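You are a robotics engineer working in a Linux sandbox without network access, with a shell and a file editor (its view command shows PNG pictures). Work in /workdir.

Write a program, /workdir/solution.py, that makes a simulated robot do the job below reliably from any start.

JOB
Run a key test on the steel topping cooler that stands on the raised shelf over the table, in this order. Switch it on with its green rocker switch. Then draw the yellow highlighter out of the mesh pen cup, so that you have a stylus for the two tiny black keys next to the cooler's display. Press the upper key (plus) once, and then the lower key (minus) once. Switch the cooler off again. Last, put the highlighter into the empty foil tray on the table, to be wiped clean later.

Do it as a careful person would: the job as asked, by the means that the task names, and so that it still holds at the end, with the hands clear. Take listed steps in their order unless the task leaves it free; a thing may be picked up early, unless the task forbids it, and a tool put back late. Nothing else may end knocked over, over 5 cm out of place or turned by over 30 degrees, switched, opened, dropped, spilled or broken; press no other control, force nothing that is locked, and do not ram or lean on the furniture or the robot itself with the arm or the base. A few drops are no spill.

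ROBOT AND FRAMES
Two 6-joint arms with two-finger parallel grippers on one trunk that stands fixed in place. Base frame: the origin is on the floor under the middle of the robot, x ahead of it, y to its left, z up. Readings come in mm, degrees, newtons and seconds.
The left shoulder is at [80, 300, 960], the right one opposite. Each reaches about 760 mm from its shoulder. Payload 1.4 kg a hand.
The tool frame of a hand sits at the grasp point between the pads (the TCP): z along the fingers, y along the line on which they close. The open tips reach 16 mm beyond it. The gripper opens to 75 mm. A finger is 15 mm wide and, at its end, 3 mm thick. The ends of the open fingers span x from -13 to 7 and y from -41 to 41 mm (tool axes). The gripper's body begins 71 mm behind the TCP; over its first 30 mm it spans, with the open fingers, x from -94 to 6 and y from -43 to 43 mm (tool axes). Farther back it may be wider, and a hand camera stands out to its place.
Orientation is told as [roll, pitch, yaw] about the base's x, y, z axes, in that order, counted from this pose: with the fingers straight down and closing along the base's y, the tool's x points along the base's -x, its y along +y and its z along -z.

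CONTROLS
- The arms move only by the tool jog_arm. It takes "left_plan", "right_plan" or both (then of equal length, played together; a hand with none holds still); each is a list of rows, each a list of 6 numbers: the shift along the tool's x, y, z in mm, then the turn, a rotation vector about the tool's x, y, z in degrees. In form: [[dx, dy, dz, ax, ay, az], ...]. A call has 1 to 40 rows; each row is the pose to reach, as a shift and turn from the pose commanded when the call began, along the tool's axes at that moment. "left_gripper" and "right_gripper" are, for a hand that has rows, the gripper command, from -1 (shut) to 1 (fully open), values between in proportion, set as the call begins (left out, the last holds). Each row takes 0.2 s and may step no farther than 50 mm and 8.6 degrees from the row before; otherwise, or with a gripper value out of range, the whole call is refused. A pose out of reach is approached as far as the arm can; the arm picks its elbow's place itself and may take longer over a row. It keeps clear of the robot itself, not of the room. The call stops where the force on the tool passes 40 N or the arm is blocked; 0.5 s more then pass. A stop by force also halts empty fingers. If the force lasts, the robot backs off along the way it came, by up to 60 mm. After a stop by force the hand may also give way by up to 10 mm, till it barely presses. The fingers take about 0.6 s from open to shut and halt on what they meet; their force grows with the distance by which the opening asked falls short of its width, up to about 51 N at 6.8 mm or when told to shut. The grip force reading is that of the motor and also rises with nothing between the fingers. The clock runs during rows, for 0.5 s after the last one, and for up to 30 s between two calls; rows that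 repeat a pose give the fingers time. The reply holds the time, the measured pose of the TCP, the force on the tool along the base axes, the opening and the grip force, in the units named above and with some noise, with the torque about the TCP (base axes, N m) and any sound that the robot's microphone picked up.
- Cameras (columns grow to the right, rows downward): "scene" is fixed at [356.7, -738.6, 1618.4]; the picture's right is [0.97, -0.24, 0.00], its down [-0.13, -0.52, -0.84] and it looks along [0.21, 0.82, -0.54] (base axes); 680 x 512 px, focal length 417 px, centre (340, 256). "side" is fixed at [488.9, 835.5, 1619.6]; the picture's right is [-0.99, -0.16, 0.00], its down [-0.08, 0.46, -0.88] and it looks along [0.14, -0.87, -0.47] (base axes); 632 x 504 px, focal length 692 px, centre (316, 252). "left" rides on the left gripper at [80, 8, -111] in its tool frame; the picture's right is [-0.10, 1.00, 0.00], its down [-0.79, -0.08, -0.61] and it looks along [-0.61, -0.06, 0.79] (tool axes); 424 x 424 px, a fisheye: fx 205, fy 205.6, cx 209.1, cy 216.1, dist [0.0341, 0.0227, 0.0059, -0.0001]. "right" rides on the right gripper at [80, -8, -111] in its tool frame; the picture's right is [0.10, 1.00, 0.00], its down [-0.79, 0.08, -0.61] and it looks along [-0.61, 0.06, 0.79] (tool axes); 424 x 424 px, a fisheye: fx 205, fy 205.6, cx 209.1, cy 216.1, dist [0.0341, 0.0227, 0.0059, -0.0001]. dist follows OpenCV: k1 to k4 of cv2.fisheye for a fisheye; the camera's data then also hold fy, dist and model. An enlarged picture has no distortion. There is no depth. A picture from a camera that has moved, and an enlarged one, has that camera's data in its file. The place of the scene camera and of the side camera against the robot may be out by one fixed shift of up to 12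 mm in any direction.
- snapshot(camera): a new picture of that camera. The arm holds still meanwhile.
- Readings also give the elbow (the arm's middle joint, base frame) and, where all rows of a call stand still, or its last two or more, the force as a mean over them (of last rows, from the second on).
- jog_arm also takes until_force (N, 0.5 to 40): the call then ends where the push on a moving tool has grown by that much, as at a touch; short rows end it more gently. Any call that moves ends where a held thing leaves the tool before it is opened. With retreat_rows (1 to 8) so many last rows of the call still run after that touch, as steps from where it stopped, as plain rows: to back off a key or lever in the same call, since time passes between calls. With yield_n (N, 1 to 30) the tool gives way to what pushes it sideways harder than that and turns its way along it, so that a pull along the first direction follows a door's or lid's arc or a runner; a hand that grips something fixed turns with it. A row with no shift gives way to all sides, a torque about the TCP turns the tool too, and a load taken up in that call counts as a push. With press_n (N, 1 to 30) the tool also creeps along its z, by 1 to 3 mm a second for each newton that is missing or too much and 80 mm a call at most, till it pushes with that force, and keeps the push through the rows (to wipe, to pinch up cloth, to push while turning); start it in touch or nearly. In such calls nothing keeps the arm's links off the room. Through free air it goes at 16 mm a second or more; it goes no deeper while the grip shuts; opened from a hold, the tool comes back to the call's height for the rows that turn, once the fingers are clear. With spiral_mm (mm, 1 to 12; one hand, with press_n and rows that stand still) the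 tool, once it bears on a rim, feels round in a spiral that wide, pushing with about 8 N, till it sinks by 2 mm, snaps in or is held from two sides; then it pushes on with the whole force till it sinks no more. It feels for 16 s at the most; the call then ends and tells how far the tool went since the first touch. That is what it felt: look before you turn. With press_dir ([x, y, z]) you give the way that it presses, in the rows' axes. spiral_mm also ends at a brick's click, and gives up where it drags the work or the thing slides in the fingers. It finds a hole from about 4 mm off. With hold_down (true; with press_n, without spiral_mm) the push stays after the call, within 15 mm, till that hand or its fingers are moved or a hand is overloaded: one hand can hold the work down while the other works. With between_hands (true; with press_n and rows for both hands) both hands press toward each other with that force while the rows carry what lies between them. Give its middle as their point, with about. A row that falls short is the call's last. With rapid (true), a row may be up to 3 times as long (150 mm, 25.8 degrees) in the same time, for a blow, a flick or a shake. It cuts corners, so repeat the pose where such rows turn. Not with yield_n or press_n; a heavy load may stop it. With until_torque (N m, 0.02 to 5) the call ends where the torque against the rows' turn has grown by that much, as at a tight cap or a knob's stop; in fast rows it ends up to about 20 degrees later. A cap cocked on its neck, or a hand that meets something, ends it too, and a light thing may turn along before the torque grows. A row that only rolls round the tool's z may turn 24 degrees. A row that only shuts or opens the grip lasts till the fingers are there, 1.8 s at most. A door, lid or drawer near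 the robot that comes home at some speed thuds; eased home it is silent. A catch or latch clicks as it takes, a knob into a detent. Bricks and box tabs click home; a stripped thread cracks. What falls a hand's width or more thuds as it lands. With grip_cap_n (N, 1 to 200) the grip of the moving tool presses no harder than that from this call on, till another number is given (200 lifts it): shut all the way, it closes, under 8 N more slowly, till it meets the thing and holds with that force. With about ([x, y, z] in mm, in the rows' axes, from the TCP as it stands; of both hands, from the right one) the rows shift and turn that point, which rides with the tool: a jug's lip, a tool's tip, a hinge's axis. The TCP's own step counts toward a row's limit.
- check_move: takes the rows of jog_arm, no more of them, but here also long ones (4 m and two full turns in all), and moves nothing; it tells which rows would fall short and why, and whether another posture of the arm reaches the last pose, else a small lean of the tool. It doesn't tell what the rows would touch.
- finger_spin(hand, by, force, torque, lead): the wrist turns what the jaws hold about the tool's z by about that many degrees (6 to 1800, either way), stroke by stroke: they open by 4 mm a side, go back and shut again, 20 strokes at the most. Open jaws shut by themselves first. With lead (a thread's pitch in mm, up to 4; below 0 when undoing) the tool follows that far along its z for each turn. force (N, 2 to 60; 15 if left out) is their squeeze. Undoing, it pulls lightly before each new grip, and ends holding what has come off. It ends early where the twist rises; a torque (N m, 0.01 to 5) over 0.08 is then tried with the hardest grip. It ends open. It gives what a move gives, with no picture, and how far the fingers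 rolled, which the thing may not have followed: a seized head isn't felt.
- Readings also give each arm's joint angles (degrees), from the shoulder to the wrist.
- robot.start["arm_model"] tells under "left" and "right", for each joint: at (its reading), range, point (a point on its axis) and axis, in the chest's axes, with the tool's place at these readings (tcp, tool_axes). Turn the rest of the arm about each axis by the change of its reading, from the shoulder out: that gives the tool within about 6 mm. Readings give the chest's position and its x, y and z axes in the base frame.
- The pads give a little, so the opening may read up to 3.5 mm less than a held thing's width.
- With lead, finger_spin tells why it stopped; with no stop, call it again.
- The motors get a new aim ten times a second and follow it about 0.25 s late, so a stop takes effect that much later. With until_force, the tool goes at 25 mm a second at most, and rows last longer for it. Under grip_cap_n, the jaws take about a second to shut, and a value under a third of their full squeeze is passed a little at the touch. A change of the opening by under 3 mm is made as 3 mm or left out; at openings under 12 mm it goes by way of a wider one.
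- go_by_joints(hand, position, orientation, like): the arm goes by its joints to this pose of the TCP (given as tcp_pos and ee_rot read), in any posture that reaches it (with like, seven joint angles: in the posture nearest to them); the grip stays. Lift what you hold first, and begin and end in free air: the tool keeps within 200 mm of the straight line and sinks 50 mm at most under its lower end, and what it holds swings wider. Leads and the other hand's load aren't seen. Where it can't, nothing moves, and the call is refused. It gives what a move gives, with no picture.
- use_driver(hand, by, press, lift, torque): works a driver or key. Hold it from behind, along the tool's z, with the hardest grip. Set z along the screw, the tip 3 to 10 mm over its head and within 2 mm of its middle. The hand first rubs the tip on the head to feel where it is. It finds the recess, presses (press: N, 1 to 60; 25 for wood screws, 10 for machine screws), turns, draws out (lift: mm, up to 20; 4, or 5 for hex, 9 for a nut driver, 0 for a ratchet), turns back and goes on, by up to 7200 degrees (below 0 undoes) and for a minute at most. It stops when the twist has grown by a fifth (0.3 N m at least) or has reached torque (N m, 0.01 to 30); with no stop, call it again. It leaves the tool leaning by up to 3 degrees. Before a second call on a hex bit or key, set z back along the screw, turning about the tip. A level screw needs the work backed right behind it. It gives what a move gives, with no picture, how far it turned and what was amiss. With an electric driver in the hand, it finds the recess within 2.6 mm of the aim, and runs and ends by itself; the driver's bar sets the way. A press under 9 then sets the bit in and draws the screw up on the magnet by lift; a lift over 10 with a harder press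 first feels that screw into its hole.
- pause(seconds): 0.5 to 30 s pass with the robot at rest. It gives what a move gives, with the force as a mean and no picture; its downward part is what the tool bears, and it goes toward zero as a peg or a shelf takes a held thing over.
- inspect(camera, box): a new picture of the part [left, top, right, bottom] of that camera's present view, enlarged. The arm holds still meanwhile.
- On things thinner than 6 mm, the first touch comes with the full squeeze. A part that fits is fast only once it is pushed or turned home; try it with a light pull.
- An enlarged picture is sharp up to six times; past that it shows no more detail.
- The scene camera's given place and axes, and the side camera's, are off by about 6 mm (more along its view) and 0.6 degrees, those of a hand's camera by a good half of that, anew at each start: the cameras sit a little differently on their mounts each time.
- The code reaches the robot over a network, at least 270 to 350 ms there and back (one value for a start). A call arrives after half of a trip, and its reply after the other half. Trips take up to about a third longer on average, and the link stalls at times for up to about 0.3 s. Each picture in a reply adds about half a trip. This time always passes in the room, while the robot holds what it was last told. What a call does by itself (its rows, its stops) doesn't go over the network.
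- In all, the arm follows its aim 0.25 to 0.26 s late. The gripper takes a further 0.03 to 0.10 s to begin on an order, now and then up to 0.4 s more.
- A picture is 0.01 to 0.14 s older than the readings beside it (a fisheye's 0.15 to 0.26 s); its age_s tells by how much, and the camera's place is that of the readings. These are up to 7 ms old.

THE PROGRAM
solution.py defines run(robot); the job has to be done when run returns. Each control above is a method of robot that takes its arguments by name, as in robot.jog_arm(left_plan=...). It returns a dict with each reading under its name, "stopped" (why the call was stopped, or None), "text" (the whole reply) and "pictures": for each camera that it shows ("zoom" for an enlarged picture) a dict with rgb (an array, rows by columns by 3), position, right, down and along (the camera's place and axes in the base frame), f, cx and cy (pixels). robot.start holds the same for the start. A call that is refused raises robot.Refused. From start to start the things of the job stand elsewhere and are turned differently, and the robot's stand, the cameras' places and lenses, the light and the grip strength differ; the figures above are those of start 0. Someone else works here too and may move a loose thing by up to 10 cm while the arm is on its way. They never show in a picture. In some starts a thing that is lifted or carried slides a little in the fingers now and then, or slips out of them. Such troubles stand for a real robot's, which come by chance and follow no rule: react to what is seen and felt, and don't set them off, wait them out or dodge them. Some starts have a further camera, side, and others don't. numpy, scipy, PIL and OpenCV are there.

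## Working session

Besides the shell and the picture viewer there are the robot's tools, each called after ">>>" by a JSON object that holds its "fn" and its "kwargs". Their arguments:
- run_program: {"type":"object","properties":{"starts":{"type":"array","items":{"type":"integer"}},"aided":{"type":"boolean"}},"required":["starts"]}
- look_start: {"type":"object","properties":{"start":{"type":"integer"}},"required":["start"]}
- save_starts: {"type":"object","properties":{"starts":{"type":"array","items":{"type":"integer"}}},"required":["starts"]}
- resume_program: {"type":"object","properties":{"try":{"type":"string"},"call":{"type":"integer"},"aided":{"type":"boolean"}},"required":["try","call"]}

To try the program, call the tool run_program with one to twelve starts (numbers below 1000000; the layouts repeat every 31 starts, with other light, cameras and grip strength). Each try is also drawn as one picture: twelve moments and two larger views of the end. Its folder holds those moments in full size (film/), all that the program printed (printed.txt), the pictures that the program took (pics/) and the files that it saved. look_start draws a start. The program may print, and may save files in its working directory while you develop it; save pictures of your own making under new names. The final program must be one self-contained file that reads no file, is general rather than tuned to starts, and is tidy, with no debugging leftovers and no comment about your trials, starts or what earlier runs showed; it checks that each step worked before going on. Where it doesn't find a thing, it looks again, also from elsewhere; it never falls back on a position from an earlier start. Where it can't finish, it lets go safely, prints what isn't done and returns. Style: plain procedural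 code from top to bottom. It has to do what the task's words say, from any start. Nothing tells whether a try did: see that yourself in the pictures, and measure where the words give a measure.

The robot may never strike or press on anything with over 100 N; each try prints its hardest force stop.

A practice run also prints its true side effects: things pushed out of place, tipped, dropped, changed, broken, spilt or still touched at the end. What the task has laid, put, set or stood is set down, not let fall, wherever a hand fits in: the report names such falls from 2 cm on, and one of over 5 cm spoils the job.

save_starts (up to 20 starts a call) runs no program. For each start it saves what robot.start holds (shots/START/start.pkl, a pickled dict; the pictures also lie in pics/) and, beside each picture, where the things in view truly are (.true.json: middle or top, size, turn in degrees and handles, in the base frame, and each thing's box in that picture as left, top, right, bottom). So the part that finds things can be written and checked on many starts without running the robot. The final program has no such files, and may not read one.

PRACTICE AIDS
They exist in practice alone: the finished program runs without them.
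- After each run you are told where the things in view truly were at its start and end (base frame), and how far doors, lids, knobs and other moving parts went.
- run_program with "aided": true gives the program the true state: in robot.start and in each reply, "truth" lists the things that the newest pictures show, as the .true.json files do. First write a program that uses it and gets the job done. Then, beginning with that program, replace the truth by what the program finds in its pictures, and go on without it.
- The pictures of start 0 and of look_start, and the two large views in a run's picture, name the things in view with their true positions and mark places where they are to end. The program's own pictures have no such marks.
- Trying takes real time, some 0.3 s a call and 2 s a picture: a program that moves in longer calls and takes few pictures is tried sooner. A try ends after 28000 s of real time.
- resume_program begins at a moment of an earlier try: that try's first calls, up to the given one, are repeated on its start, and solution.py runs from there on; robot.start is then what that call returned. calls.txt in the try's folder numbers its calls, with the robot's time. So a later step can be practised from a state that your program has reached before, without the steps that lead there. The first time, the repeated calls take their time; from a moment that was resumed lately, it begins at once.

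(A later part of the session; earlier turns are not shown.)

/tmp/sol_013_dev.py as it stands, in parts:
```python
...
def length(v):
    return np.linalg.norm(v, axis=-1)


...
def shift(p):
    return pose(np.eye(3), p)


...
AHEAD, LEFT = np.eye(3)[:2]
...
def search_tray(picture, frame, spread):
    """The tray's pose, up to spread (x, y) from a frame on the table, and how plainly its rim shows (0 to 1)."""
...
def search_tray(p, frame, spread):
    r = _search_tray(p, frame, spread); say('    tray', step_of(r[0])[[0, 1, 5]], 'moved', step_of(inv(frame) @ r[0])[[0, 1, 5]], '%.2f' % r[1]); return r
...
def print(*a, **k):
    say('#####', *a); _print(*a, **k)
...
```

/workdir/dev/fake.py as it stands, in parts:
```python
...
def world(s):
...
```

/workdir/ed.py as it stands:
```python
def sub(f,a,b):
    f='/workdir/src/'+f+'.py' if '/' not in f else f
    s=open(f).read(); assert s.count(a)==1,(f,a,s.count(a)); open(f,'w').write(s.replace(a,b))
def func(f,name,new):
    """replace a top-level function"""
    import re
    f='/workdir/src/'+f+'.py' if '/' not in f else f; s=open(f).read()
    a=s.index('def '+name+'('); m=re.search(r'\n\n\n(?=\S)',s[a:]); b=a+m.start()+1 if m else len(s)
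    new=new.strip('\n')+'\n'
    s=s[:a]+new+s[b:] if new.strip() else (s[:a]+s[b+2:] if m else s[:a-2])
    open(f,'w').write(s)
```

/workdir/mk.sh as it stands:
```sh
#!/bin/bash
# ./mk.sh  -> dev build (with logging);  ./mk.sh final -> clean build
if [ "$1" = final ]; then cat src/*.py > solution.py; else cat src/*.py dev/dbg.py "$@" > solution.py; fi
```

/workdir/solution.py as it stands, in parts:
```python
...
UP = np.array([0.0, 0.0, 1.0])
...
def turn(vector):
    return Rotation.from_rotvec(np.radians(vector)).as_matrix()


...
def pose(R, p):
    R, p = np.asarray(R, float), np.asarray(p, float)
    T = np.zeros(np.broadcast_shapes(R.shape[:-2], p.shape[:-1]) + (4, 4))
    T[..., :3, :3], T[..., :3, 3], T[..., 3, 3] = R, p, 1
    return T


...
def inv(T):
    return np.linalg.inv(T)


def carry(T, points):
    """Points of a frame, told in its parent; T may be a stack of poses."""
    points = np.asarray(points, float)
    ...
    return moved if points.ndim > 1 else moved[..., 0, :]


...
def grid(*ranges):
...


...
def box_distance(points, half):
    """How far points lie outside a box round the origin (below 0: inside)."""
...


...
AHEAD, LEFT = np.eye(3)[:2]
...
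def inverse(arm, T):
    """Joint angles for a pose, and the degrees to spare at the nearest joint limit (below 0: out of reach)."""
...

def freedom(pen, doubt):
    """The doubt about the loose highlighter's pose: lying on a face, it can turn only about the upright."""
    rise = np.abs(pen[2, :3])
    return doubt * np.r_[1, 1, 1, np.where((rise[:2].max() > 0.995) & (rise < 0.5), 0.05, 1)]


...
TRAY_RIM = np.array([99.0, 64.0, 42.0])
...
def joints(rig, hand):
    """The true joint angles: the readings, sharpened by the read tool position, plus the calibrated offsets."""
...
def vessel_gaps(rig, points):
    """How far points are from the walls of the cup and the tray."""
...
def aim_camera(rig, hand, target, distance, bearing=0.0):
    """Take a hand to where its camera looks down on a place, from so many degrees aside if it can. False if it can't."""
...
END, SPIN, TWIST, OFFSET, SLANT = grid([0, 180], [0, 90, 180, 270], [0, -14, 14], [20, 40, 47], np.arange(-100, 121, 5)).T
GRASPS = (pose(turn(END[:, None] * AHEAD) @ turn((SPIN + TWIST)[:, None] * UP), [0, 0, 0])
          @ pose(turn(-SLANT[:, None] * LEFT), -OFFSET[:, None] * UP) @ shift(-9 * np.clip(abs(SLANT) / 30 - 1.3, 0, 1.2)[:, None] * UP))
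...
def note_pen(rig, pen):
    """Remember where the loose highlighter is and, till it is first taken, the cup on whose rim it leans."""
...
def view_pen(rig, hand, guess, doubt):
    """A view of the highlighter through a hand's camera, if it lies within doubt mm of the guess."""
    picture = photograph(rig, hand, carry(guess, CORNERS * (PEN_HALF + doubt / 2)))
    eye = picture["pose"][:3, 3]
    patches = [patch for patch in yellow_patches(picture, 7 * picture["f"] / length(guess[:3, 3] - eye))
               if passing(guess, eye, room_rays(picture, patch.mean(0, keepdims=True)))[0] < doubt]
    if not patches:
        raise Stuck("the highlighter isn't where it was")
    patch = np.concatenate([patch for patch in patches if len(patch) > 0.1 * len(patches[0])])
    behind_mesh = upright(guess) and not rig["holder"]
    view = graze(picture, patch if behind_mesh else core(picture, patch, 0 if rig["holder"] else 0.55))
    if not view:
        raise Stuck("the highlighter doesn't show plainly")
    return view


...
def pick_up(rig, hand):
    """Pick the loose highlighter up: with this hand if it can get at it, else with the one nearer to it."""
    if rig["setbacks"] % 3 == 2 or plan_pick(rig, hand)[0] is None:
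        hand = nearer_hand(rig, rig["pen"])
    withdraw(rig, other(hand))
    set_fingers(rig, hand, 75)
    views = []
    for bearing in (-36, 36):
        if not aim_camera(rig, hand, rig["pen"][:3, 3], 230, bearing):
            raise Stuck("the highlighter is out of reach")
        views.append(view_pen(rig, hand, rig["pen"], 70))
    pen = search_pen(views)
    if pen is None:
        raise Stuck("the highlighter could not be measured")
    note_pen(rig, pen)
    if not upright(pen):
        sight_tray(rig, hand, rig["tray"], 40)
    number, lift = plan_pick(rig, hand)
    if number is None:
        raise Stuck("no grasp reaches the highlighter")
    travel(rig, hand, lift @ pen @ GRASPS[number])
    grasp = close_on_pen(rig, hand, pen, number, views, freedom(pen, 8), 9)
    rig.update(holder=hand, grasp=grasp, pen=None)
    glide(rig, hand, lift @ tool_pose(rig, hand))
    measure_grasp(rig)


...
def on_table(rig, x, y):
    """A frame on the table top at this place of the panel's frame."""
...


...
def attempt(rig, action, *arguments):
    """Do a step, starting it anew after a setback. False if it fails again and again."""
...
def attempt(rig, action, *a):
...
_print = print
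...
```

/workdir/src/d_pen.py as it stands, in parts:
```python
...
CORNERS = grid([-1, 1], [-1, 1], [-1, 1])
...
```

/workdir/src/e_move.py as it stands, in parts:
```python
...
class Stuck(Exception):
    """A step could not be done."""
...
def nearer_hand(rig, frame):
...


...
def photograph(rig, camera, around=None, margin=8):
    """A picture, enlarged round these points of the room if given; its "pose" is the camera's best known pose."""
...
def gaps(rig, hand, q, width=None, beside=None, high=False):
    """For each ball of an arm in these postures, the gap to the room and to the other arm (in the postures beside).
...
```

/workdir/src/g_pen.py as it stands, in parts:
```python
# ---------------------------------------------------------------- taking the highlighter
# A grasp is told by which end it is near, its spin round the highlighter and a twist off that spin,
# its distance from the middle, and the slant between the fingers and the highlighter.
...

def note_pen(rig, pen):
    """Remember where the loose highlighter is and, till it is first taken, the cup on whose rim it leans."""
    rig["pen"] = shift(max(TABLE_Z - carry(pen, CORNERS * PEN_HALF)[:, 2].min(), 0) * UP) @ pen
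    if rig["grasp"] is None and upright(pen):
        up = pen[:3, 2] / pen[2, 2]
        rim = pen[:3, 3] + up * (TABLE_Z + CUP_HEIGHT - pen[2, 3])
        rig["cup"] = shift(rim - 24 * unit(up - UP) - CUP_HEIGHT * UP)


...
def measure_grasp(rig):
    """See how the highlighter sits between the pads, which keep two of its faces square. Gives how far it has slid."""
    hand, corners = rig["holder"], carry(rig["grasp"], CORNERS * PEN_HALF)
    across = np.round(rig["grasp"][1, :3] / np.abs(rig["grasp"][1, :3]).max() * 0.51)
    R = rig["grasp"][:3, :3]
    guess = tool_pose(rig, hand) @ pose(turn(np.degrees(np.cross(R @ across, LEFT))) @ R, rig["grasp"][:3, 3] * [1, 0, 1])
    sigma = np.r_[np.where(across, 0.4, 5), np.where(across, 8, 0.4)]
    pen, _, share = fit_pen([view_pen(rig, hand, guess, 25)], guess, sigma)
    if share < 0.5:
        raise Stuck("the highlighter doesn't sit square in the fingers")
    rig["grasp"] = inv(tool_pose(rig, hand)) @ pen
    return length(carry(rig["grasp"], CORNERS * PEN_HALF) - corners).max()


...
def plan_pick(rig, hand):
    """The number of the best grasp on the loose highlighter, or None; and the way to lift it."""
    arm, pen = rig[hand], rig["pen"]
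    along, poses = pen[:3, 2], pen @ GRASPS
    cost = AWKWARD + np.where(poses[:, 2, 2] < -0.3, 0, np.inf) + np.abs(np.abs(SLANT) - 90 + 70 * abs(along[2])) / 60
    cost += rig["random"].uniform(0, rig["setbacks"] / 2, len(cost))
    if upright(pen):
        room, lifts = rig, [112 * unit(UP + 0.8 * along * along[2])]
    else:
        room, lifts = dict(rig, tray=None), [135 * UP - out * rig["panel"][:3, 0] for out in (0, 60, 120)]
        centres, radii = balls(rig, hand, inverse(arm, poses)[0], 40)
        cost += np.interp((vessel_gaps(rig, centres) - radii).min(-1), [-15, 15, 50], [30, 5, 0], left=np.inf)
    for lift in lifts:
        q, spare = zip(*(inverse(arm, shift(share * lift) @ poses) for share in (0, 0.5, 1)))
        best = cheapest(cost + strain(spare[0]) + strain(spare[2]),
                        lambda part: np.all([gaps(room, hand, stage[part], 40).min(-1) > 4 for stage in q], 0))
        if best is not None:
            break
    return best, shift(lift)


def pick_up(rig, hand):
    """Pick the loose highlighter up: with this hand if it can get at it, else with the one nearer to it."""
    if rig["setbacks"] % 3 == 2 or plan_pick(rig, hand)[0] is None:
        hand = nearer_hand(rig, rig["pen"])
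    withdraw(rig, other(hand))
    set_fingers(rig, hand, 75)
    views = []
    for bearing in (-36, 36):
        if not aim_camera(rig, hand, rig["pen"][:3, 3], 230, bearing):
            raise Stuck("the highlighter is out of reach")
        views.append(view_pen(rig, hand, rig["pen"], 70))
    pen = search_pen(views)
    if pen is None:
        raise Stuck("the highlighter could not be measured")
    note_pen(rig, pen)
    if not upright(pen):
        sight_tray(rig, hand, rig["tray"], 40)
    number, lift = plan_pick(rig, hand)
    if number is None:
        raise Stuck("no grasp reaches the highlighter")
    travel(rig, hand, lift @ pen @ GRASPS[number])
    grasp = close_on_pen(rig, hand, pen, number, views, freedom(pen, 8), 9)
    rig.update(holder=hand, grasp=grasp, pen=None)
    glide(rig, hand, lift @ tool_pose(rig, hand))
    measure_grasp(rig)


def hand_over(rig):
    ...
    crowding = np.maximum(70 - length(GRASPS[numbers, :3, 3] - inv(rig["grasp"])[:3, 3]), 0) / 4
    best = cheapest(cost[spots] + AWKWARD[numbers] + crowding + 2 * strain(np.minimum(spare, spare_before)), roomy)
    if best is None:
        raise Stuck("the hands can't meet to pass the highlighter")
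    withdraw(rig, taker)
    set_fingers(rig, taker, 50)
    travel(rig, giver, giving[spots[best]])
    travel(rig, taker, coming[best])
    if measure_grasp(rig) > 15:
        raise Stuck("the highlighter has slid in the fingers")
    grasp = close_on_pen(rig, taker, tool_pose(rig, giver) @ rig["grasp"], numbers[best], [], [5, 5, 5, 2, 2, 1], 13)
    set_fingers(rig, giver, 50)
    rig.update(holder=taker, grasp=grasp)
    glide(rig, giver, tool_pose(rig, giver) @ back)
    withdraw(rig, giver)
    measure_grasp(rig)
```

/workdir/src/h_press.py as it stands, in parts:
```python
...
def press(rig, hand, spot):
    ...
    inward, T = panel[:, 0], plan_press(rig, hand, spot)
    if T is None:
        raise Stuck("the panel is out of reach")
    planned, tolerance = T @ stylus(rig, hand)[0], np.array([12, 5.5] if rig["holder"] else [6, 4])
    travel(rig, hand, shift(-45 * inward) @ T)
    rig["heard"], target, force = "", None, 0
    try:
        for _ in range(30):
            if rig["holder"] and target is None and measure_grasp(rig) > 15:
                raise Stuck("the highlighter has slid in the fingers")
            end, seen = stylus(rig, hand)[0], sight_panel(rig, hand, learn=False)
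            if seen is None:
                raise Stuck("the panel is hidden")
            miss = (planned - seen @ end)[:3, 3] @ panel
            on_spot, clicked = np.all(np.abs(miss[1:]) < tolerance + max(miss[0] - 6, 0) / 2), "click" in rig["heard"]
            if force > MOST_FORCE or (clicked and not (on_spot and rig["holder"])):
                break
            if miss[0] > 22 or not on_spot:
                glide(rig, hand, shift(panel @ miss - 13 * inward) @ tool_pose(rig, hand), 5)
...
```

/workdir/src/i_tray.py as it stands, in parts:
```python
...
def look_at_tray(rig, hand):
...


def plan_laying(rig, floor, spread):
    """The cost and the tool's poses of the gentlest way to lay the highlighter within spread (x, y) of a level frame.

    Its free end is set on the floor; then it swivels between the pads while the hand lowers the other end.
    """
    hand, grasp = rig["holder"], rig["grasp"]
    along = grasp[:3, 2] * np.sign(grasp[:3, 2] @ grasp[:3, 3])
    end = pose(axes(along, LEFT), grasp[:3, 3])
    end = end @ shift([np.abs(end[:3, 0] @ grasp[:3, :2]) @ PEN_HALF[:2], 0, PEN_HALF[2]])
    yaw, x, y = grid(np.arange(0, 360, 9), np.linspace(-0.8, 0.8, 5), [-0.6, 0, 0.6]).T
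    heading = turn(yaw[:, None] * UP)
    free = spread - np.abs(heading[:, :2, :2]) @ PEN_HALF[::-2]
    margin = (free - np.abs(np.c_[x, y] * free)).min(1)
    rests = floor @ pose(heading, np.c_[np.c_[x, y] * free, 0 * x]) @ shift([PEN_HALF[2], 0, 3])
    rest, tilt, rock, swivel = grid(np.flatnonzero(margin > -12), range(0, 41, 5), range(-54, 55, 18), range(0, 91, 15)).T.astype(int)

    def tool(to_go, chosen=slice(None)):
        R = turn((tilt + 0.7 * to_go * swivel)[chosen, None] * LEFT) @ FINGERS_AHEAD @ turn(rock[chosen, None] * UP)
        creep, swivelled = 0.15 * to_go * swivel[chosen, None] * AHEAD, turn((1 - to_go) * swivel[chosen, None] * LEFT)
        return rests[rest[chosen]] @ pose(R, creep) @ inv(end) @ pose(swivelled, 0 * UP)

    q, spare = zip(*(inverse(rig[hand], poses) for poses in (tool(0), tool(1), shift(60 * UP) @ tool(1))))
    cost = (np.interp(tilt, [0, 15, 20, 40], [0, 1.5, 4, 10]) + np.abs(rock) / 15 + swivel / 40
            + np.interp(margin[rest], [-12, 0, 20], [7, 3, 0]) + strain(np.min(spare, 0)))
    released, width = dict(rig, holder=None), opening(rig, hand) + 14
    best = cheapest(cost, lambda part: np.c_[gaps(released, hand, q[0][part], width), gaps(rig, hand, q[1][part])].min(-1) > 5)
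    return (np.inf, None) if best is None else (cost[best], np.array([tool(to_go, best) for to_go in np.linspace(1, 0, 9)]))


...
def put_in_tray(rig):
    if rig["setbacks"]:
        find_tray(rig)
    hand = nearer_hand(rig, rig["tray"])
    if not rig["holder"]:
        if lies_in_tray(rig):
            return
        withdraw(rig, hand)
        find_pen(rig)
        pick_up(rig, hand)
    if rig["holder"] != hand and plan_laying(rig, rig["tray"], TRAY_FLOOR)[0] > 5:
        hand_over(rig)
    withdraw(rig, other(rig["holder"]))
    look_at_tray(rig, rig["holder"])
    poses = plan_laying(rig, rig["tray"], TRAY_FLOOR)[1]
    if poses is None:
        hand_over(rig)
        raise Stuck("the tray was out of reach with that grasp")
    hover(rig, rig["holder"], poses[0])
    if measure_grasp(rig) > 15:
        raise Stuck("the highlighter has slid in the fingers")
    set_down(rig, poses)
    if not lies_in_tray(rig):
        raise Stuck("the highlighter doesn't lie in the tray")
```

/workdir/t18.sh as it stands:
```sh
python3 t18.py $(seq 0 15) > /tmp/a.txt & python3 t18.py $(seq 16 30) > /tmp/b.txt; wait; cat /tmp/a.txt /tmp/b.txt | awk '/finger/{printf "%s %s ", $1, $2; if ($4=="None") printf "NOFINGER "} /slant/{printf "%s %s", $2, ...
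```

```bash
cd /workdir && python3 - <<'E'
from ed import *
sub('g_pen','else 0.55))','else 0.4))')
sub('g_pen','''    for bearing in (-36, 36):
        if not aim_camera(rig, hand, rig["pen"][:3, 3], 230, bearing):''','''    for side in (-1, 1):
        if not aim_camera(rig, hand, rig["pen"][:3, 3], 230, side * (36 - 4 * rig["setbacks"])):''')
func('d_pen','freedom','''def freedom(pen, doubt):
    """The doubt about the loose highlighter's pose: lying on a face it can't tip, and leaning it hardly spins."""
    rise = np.abs(pen[2, :3])
    return doubt * np.r_[1, 1, 1, np.maximum(rise, 0.05) if rise[:2].max() > 0.995 else [1, 1, 1 - 0.7 * rise[2]]]
''')
E
./mk.sh; cat > t39.py <<'E'
from dev.fake import *
import solution as S, time
W={}
def follow(rig,hand,postures,*a,**k): put(rig,hand,np.array(postures[-1],float))
def set_fingers(rig,hand,w,**k): put(rig,hand,joints(rig,hand),w)
def close_on_pen(rig,hand,pen,n,*a):
    put(rig,hand,inverse(rig[hand],pen@GRASPS[n])[0],13 if SPIN[n]%180==0 else 23); W['log'].append('%s(%d,%d,%d)'%(hand[0],SLANT[n],OFFSET[n],TWIST[n])); return inv(GRASPS[n])
def set_down(rig,poses): W['in']=True; rig['holder']=None
S.follow=follow; S.set_fingers=set_fingers; S.close_on_pen=close_on_pen; S.measure_grasp=lambda r:0; S.view_pen=lambda *a:0
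S.search_pen=lambda v:W['pen']; S.find_pen=lambda r:note_pen(r,W['pen']); S.sight_tray=lambda *a:True; S.find_tray=lambda r:0
S.set_down=set_down; S.lies_in_tray=lambda r:W['in']; S.print=lambda *a:W['log'].append(str(a[-1])[:22])
for s in map(int,sys.argv[2:]):
    rnd=np.random.default_rng(s+100*int(sys.argv[1]))
    for action in (take_stylus,put_in_tray):
        rig=world(s); rig['grasp']=np.eye(4); t0=time.time()
        while 1:
            x,y=(rnd.uniform(-220,-20),rnd.uniform(-350,60)) if action is take_stylus else (rnd.uniform(-280,-60),rnd.uniform(-620,0))
            pen=on_table(rig,x,y)@pose(turn(rnd.uniform(0,360)*UP)@turn(90*AHEAD),7*UP)
            pts=carry(pen,grid([0],[0],np.linspace(-50,50,9))); g=vessel_gaps(rig,pts).min()
            if g>10 and box_distance(carry(inv(rig['panel']),pts)[:,:2]-[-42,-175],[22,25]).min()>12 and box_distance(carry(inv(rig['tray']),pen[:3,3])[:2],TRAY_RIM[:2])>0: break
        W.update(pen=pen,log=[]); W['in']=False
        ok=attempt(rig,action)
        S._print(s,action.__name__[:4],'(%.0f,%.0f) g%.0f'%(x,y,g),'ok' if ok else 'FAIL',*dict.fromkeys(W['log']),'%.0fs'%(time.time()-t0),flush=True)
E
cat > t39.sh <<'E'
python3 t39.py $1 $(seq 0 15) > /tmp/a.txt & python3 t39.py $1 $(seq 16 30) > /tmp/b.txt; wait; cat /tmp/a.txt /tmp/b.txt
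E
bash t39.sh 0
```

```text
0 take (-93,-239) g62 FAIL no grasp reaches the h 3s
0 put_ (-276,-116) g132 ok r(-25,47,0) 1s
1 take (-118,40) g276 FAIL no grasp reaches the h 2s
1 put_ (-71,-427) g46 ok r(105,40,14) l(20,47,0) the tray was out of re r(50,47,0) 3s
2 take (-202,-104) g140 ok r(-20,20,0) l(50,47,0) 1s
2 put_ (-141,-20) g224 ok l(-45,47,0) r(25,47,0) 2s
3 take (-104,-311) g43 FAIL no grasp reaches the h 2s
3 put_ (-70,-444) g28 FAIL no grasp reaches the h 1s
4 take (-204,-101) g117 ok l(-55,20,0) r(20,47,0) l(40,47,0) 1s
4 put_ (-160,-61) g137 ok l(-85,20,-14) 2s
5 take (-59,-19) g216 FAIL no grasp reaches the h 2s
5 put_ (-60,-216) g68 FAIL no grasp reaches the h 2s
6 take (-145,55) g279 ok l(65,47,14) r(20,47,0) l(25,47,0) 1s
6 put_ (-132,-415) g38 ok l(-45,20,0) r(25,47,0) 2s
7 take (-95,18) g260 ok l(-50,20,0) r(25,47,0) l(50,47,0) 2s
7 put_ (-279,-111) g154 ok l(40,47,0) 1s
8 take (-155,55) g280 ok l(-45,47,0) r(20,47,0) l(30,47,0) 1s
8 put_ (-107,-81) g134 ok l(65,20,-14) r(25,47,0) 2s
9 take (-64,-56) g172 FAIL no grasp reaches the h 2s
9 put_ (-91,-51) g175 FAIL no grasp reaches the h 1s
10 take (-29,-265) g72 FAIL no grasp reaches the h 2s
10 put_ (-128,-98) g109 FAIL no grasp reaches the h 1s
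11 take (-194,-145) g65 ok l(-45,47,0) r(20,47,0) l(25,47,0) 1s
11 put_ (-143,-391) g21 FAIL no grasp reaches the h 1s
12 take (-170,38) g274 ok l(-45,40,0) r(20,47,0) l(40,47,0) 1s
12 put_ (-241,-403) g24 ok r(-45,47,0) 1s
13 take (-47,1) g245 FAIL no grasp reaches the h 3s
13 put_ (-63,-442) g103 ok r(-45,47,0) 1s
14 take (-48,-87) g177 ok l(65,47,14) r(20,47,0) l(50,47,0) 1s
14 put_ (-112,-176) g50 ok l(70,20,14) 2s
15 take (-81,-16) g213 ok l(-45,47,0) r(25,47,0) l(40,47,0) 1s
15 put_ (-122,-406) g34 ok r(-65,47,-14) 1s
16 take (-107,-173) g90 ok l(-45,47,0) r(30,47,0) l(25,47,0) 1s
16 put_ (-88,-90) g147 FAIL no grasp reaches the h 2s
17 take (-51,-284) g86 FAIL no grasp reaches the h 2s
17 put_ (-199,-487) g22 ok r(120,40,14) l(20,47,0) the tray was out of re r(40,47,0) 4s
18 take (-140,-56) g183 ok l(-45,47,0) r(30,47,0) l(45,47,0) 1s
18 put_ (-262,-19) g190 ok l(-45,20,0) r(25,47,0) 2s
19 take (-136,30) g267 ok l(-45,47,0) r(20,47,0) l(25,47,0) 2s
19 put_ (-267,-427) g28 ok r(-50,40,0) 1s
20 take (-164,-161) g67 ok l(-45,47,0) r(25,47,0) l(25,47,0) 1s
20 put_ (-258,-9) g222 ok l(-55,20,0) r(20,47,0) 2s
21 take (-64,-102) g171 ok r(-45,47,0) 1s
21 put_ (-260,-229) g35 ok r(90,47,14) 1s
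22 take (-89,-162) g80 ok l(65,20,14) r(25,47,0) l(45,47,0) 2s
22 put_ (-93,-101) g137 ok l(65,47,14) 2s
23 take (-81,-87) g177 ok l(-45,47,0) r(30,47,0) l(20,47,0) 1s
23 put_ (-255,-215) g57 ok r(-20,47,0) 1s
24 take (-154,-184) g40 ok l(-45,40,0) 0s
24 put_ (-88,-566) g45 FAIL no grasp reaches the h 2s
25 take (-188,-350) g13 ok r(95,47,-14) l(20,47,0) r(40,47,0) 1s
25 put_ (-230,-145) g80 ok r(-70,20,0) 1s
26 take (-122,-254) g33 FAIL no grasp reaches the h 3s
26 put_ (-123,-116) g107 ok l(-65,47,14) r(25,47,0) 2s
27 take (-80,-221) g83 ok l(115,47,-14) r(25,47,0) l(35,47,0) 1s
27 put_ (-209,-43) g202 ok l(-65,20,0) 1s
28 take (-50,13) g267 ok l(-45,47,0) r(25,47,0) l(30,47,0) 2s
28 put_ (-273,-589) g88 ok r(-45,20,0) l(15,47,0) the tray was out of re r(30,47,0) 4s
29 take (-210,-142) g56 ok l(-45,20,0) r(25,47,0) l(35,47,0) 1s
29 put_ (-228,-131) g79 ok l(-45,20,0) r(25,47,0) 2s
30 take (-173,-174) g42 ok l(-50,40,0) 0s
30 put_ (-150,-135) g77 ok l(-50,20,0) 1s
```

```bash
cd /workdir && cat > t40.py <<'E'
from dev.fake import *
rnd=np.random.default_rng(0)
for s in (0,9,1,24):
  rig=world(s); rig['grasp']=np.eye(4); hand=nearer_hand(rig,rig['panel']); arm=rig[hand]
  print(s,carry(inv(rig['panel']),arm['foot']))
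  for y in (-30,):
    for x in (-200,-160,-130,-100,-70,-40,-10):
        o=[]
        for yaw in range(0,180,15):
            pen=on_table(rig,x,y)@pose(turn((yaw+90)*UP)@turn(90*AHEAD),7*UP); note_pen(rig,pen)
            poses=pen@GRASPS; q,sp=inverse(arm,poses); ok=(sp>5)&(poses[:,2,2]<-.3)
            a=ok.any() and (gaps(rig,hand,q[ok],40).min(-1)>4).any()
            o.append('#' if plan_pick(rig,hand)[0] is not None else '+' if a else '.')
        print(x,''.join(o))
E
python3 t40.py | sed 's/#####  *\[*//'
```

```text
0 [-703.3   12.5 -330.7]
-200 ############
-160 ############
-130 ############
-100 #####..#####
-70 #####...####
-40 ###.......##
-10 #...........
9 [-743.   -12.9 -330.8]
-200 ############
-160 ######.#####
-130 #####...####
-100 ####....####
-70 ###.......##
-40 ##.........#
-10 ............
1 [-544.5 -440.5 -331. ]
-200 ############
-160 ############
-130 #########.##
-100 ######.....#
-70 #####......#
-40 ###.........
-10 .#..........
24 [-569.   -95.5 -330.9]
-200 ############
-160 ############
-130 ############
-100 ############
-70 #####.######
-40 ###....##+##
-10 #.......#...
```

```bash
cd /workdir && python3 - <<'E'
from ed import *
s=open('src/g_pen.py').read()
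a=s.index('# A grasp is told'); b=s.index('def note_pen')
s=s[:a]+'''# A grasp is told by which end it is near, its spin round the highlighter and a twist off that spin, its distance
# from the middle, the slant between fingers and highlighter, and a skew that the shutting fingers turn square.

END, SPIN, TWIST, OFFSET, SLANT, SKEW = np.r_[
    grid([0, 180], [0, 90, 180, 270], [0, -14, 14], [20, 40, 47], np.arange(-100, 121, 5), [0]),
    grid([0, 180], [0, 90, 180, 270], [0], [25], np.arange(-100, 121, 5), [-40, -20, 20, 40])].T
GRASPS = (pose(turn(END[:, None] * AHEAD) @ turn((SPIN + TWIST)[:, None] * UP), [0, 0, 0])
          @ pose(turn(SKEW[:, None] * AHEAD) @ turn(-SLANT[:, None] * LEFT), -OFFSET[:, None] * UP)
          @ shift(-np.interp(abs(SLANT), [39, 75], [0, 11])[:, None] * UP))
BY_THE_END = (OFFSET == 47) & (abs(SLANT - 25) <= 25)
AWKWARD = abs(TWIST) / 4 + abs(SKEW) / 5 + np.where(BY_THE_END, abs(SLANT - 22) / 10 + SPIN % 180 / 30, 100 + (SLANT > 0))


'''+s[b:]
open('src/g_pen.py','w').write(s)
sub('g_pen','''- radii).min(-1), [-15, 15, 50]''','''- radii).min(-1) - abs(SKEW) / 4, [-15, 15, 50]''')
sub('g_pen','freedom(pen, 8), 9)','freedom(pen, 8), 9 + abs(SKEW[number]) / 4)')
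sub('g_pen','''    across = np.round(rig["grasp"][1, :3] / np.abs(rig["grasp"][1, :3]).max() * 0.51)
    R = rig["grasp"][:3, :3]
''','''    R = rig["grasp"][:3, :3]
    across = max([AHEAD, LEFT, -AHEAD, -LEFT], key=lambda face: R[1] @ face)
''')
E
sed -i "s/'%s(%d,%d,%d)'%(hand\[0\],SLANT\[n\],OFFSET\[n\],TWIST\[n\])); return inv(GRASPS\[n\])/'%s(%d,%d,%d,%d)'%(hand[0],SLANT[n],OFFSET[n],TWIST[n],SKEW[n])); g=inv(GRASPS[n]); R=g[:3,:3]; a=max([AHEAD, LEFT, -AHEAD, -LEFT], key=lambda face: R[1] @ face); return pose(Rotation.align_vectors([LEFT],[R@a])[0].as_matrix(),0*UP)@g/" t39.py; ./mk.sh; python3 t40.py | sed 's/#####  *\[*//' | head -16; bash t39.sh 0 | grep -E "FAIL|25,0,|out of"
```

```text
0 [-703.3   12.5 -330.7]
-200 ############
-160 ############
-130 ############
-100 ######.#####
-70 #####...####
-40 ###.......##
-10 #...........
9 [-743.   -12.9 -330.8]
-200 ############
-160 ############
-130 ######.#####
-100 #####...####
-70 ###.......##
-40 ##.........#
-10 ............
0 take (-93,-239) g62 FAIL no grasp reaches the h 3s
1 take (-118,40) g276 FAIL no grasp reaches the h 3s
1 put_ (-71,-427) g46 ok r(105,40,14,0) l(20,47,0,0) the tray was out of re r(35,47,0,0) 3s
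3 take (-104,-311) g43 FAIL no grasp reaches the h 2s
3 put_ (-70,-444) g28 FAIL no grasp reaches the h 2s
4 put_ (-160,-61) g137 ok l(-85,20,-14,0) r(25,47,0,0) the tray was out of re l(35,47,0,0) 4s
5 take (-59,-19) g216 FAIL no grasp reaches the h 3s
5 put_ (-60,-216) g68 FAIL no grasp reaches the h 2s
8 put_ (-107,-81) g134 ok l(-50,25,0,40) r(25,47,0,0) 2s
9 take (-64,-56) g172 FAIL no grasp reaches the h 2s
9 put_ (-91,-51) g175 FAIL no grasp reaches the h 2s
10 take (-29,-265) g72 FAIL no grasp reaches the h 2s
10 put_ (-128,-98) g109 ok l(-50,25,0,40) r(30,47,0,0) 2s
11 put_ (-143,-391) g21 ok r(-55,25,0,40) 1s
13 take (-47,1) g245 FAIL no grasp reaches the h 4s
16 put_ (-88,-90) g147 FAIL no grasp reaches the h 2s
17 take (-51,-284) g86 FAIL no grasp reaches the h 2s
17 put_ (-199,-487) g22 ok r(120,40,14,0) l(25,47,0,0) the tray was out of re r(45,47,0,0) 4s
24 put_ (-88,-566) g45 FAIL no grasp reaches the h 2s
26 take (-122,-254) g33 FAIL no grasp reaches the h 3s
26 put_ (-123,-116) g107 ok l(-50,25,0,-40) r(20,47,0,0) 4s
28 put_ (-273,-589) g88 ok r(-45,20,0,0) l(20,47,0,0) the tray was out of re r(35,47,0,0) 4s
29 take (-210,-142) g56 ok r(-50,25,0,40) l(25,47,0,0) 1s
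```

```bash
cd /workdir && python3 - <<'E'
from ed import *
sub('i_tray','''def plan_laying(''','''def overlook_tray(rig):
    """Where the scene camera sees the tray; not a number if it is hidden."""
    picture = photograph(rig, "scene", carry(rig["tray"], CORNERS * (TRAY_RIM + [80, 80, 0])))
    tray, plain = search_tray(picture, rig["tray"], [120, 120])
    return tray[:3, 3] if plain > 0.5 else np.full(3, np.nan)


def plan_laying(''')
sub('i_tray','''    look_at_tray(rig, rig["holder"])
    poses''','''    before = overlook_tray(rig)
    look_at_tray(rig, rig["holder"])
    poses''')
sub('i_tray','''    if measure_grasp(rig) > 15:
        raise Stuck("the highlighter has slid in the fingers")
''','''    if length(overlook_tray(rig) - before) > 20 + 10 * rig["setbacks"]:
        raise Stuck("the tray has been moved")
    check_grasp(rig)
''')
sub('g_pen','''    if measure_grasp(rig) > 15:
        raise Stuck("the highlighter has slid in the fingers")
''','''    check_grasp(rig)
''')
sub('h_press','''            if rig["holder"] and target is None and measure_grasp(rig) > 15:
                raise Stuck("the highlighter has slid in the fingers")
''','''            if rig["holder"] and target is None:
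                check_grasp(rig)
''')
sub('g_pen','''def close_on_pen(''','''def check_grasp(rig):
    if measure_grasp(rig) > 15:
        raise Stuck("the highlighter has slid in the fingers")


def close_on_pen(''')
E
./mk.sh; bash t18.sh | cut -c1-110
```

```text
0 left 40.0 tray 645 14.9 laying right 2.8 tcp [-5.7 0. 82.2] [-43.3 0. 33.2] pitch 21 35 rock 0 [15. 43. 84. 
1 right 25.0 tray 334 4.7 laying right 4.7 tcp [-22.3 7.2 98.8] [ 43.3 -14.1 24.2] pitch 32 55 rock 0 [-77. 13
2 left 50.0 tray 522 inf laying right 3.4 tcp [ 4.4 -0.7 88.7] [-45. 7.1 24.2] pitch 27 45 rock 0 [-23. 46. 69
3 left 30.0 tray 582 3.5 laying right 2.6 tcp [-4.5 0. 88.7] [45.6 0. 24.2] pitch 27 45 rock 0 [ 30. 35. 92. 9
4 left 25.0 tray 639 3.3 laying left 3.3 tcp [-4.5 -0. 88.7] [45.6 -0. 24.2] pitch 22 40 rock 0 [-10. 58. 51. 
5 left 40.0 tray 537 19.9 laying right 2.8 tcp [15.1 -2.4 94.4] [-46.4 7.4 15. ] pitch 32 55 rock 0 [ -2. 41. 
6 left 30.0 tray 609 3.6 laying right 2.7 tcp [ 4.4 0.7 88.7] [-45. -7.1 24.2] pitch 27 45 rock 0 [ 26. 43. 78
7 left 25.0 tray 619 3.1 laying left 3.1 tcp [ 5.6 -0.9 82.2] [42.8 -6.8 33.2] pitch 16 30 rock 0 [ 25. 46. 79
8 left 50.0 tray 559 inf laying right 2.6 tcp [-15.1 2.4 94.4] [46.4 -7.4 15. ] pitch 32 55 rock 0 [ -2. 41. 7
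9 left NOFINGER 40.0 tray 500 15.0 laying right 2.6 tcp [15.1 -2.4 94.4] [-46.4 7.4 15. ] pitch 32 55 rock 0 [
10 left 40.0 tray 536 9.3 laying right 2.5 tcp [15.1 2.4 94.4] [-46.4 -7.4 15. ] pitch 32 55 rock 0 [ 9. 32. 9
11 left NOFINGER 45.0 tray 495 inf laying right 2.6 tcp [-15.1 -2.4 94.4] [46.4 7.4 15. ] pitch 32 55 rock 0 [
12 left 40.0 tray 544 inf laying right 2.6 tcp [15.1 -2.4 94.4] [-46.4 7.4 15. ] pitch 32 55 rock 0 [ -1. 39. 
13 left NOFINGER 40.0 tray 453 10.5 laying right 3.5 tcp [15.1 2.4 94.4] [-46.4 -7.4 15. ] pitch 32 55 rock 0 
14 left 25.0 tray 651 3.8 laying left 3.8 tcp [-1.5 -0.2 88.1] [39.8 6.3 42. ] pitch 21 35 rock 0 [ -7. 55. 58
15 left 45.0 tray 541 17.7 laying right 2.5 tcp [15.2 0. 94.4] [-47. 0. 15.] pitch 32 55 rock 0 [ 7. 33. 92. 2
16 left 25.0 tray 480 7.2 laying right 2.9 tcp [-15.1 2.4 94.4] [46.4 -7.4 15. ] pitch 32 55 rock 0 [ 0. 32. 9
17 left 35.0 tray 599 inf laying right 2.6 tcp [ 4.5 0. 88.7] [-45.6 0. 24.2] pitch 27 45 rock 0 [ 6. 39. 86. 
18 left 40.0 tray 543 4.5 laying right 2.6 tcp [-15.1 -2.4 94.4] [46.4 7.4 15. ] pitch 32 55 rock 0 [ 22. 38. 
19 left 45.0 tray 518 inf laying right 2.5 tcp [-15.1 -2.4 94.4] [46.4 7.4 15. ] pitch 32 55 rock 0 [ 1. 29. 9
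20 left 50.0 tray 524 inf laying right 5.0 tcp [ 1.4 0.5 88.1] [-38.3 -12.4 42. ] pitch 26 40 rock 0 [ 12. 49.
21 right 25.0 tray 457 2.7 laying right 2.7 tcp [-15.2 0. 94.4] [47. -0. 15.] pitch 27 50 rock 0 [-66. 13. 124
22 left 25.0 tray 608 4.4 laying left 4.4 tcp [-1.4 0.5 88.1] [ 38.3 -12.4 42. ] pitch 21 35 rock 0 [ -8. 49. 
23 left 45.0 tray 592 inf laying right 6.7 tcp [21.4 0.9 88.1] [-12.4 -23.7 42. ] pitch 26 40 rock 0 [ 12. 51.
24 left 25.0 tray 515 2.6 laying left 2.6 tcp [-15.2 -0. 94.4] [47. 0. 15.] pitch 27 50 rock 0 [ 13. 30. 99. 2
25 right 25.0 tray 331 5.1 laying right 5.1 tcp [22.3 -7.2 98.8] [-43.3 14.1 24.2] pitch 32 55 rock 0 [-96. 14
26 left 35.0 tray 574 5.3 laying right 2.5 tcp [-15.2 0. 94.4] [47. -0. 15.] pitch 32 55 rock 0 [17. 39. 82. 2
27 left 25.0 tray 605 3.1 laying left 3.1 tcp [ 4.5 0. 88.7] [-45.6 0. 24.2] pitch 22 40 rock 0 [ -5. 54. 58. 
28 left 40.0 tray 703 inf laying right 15.5 tcp [-5.1 -8.7 72.5] [ 4.5 -18.3 56.6] pitch 19 21 rock -32 [ 3. 7
29 left 40.0 tray 486 16.4 laying right 2.5 tcp [15.1 -2.4 94.4] [-46.4 7.4 15. ] pitch 32 55 rock 0 [ -3. 24.
30 left 25.0 tray 562 3.6 laying left 3.6 tcp [ 4.5 0. 88.7] [-45.6 -0. 24.2] pitch 22 40 rock 0 [-13. 56. 53.
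```

```bash
cd /workdir && ./mk.sh && python3 -c "import solution" && ls runs | tail -12 && grep -c "overlook_tray" solution.py
```

```text
013_start56
013_start90
014_start41
014_start43
014_start46
014_start47
014_start64
014_start65
014_start67
014_start68
014_start69
014_start70
3
```

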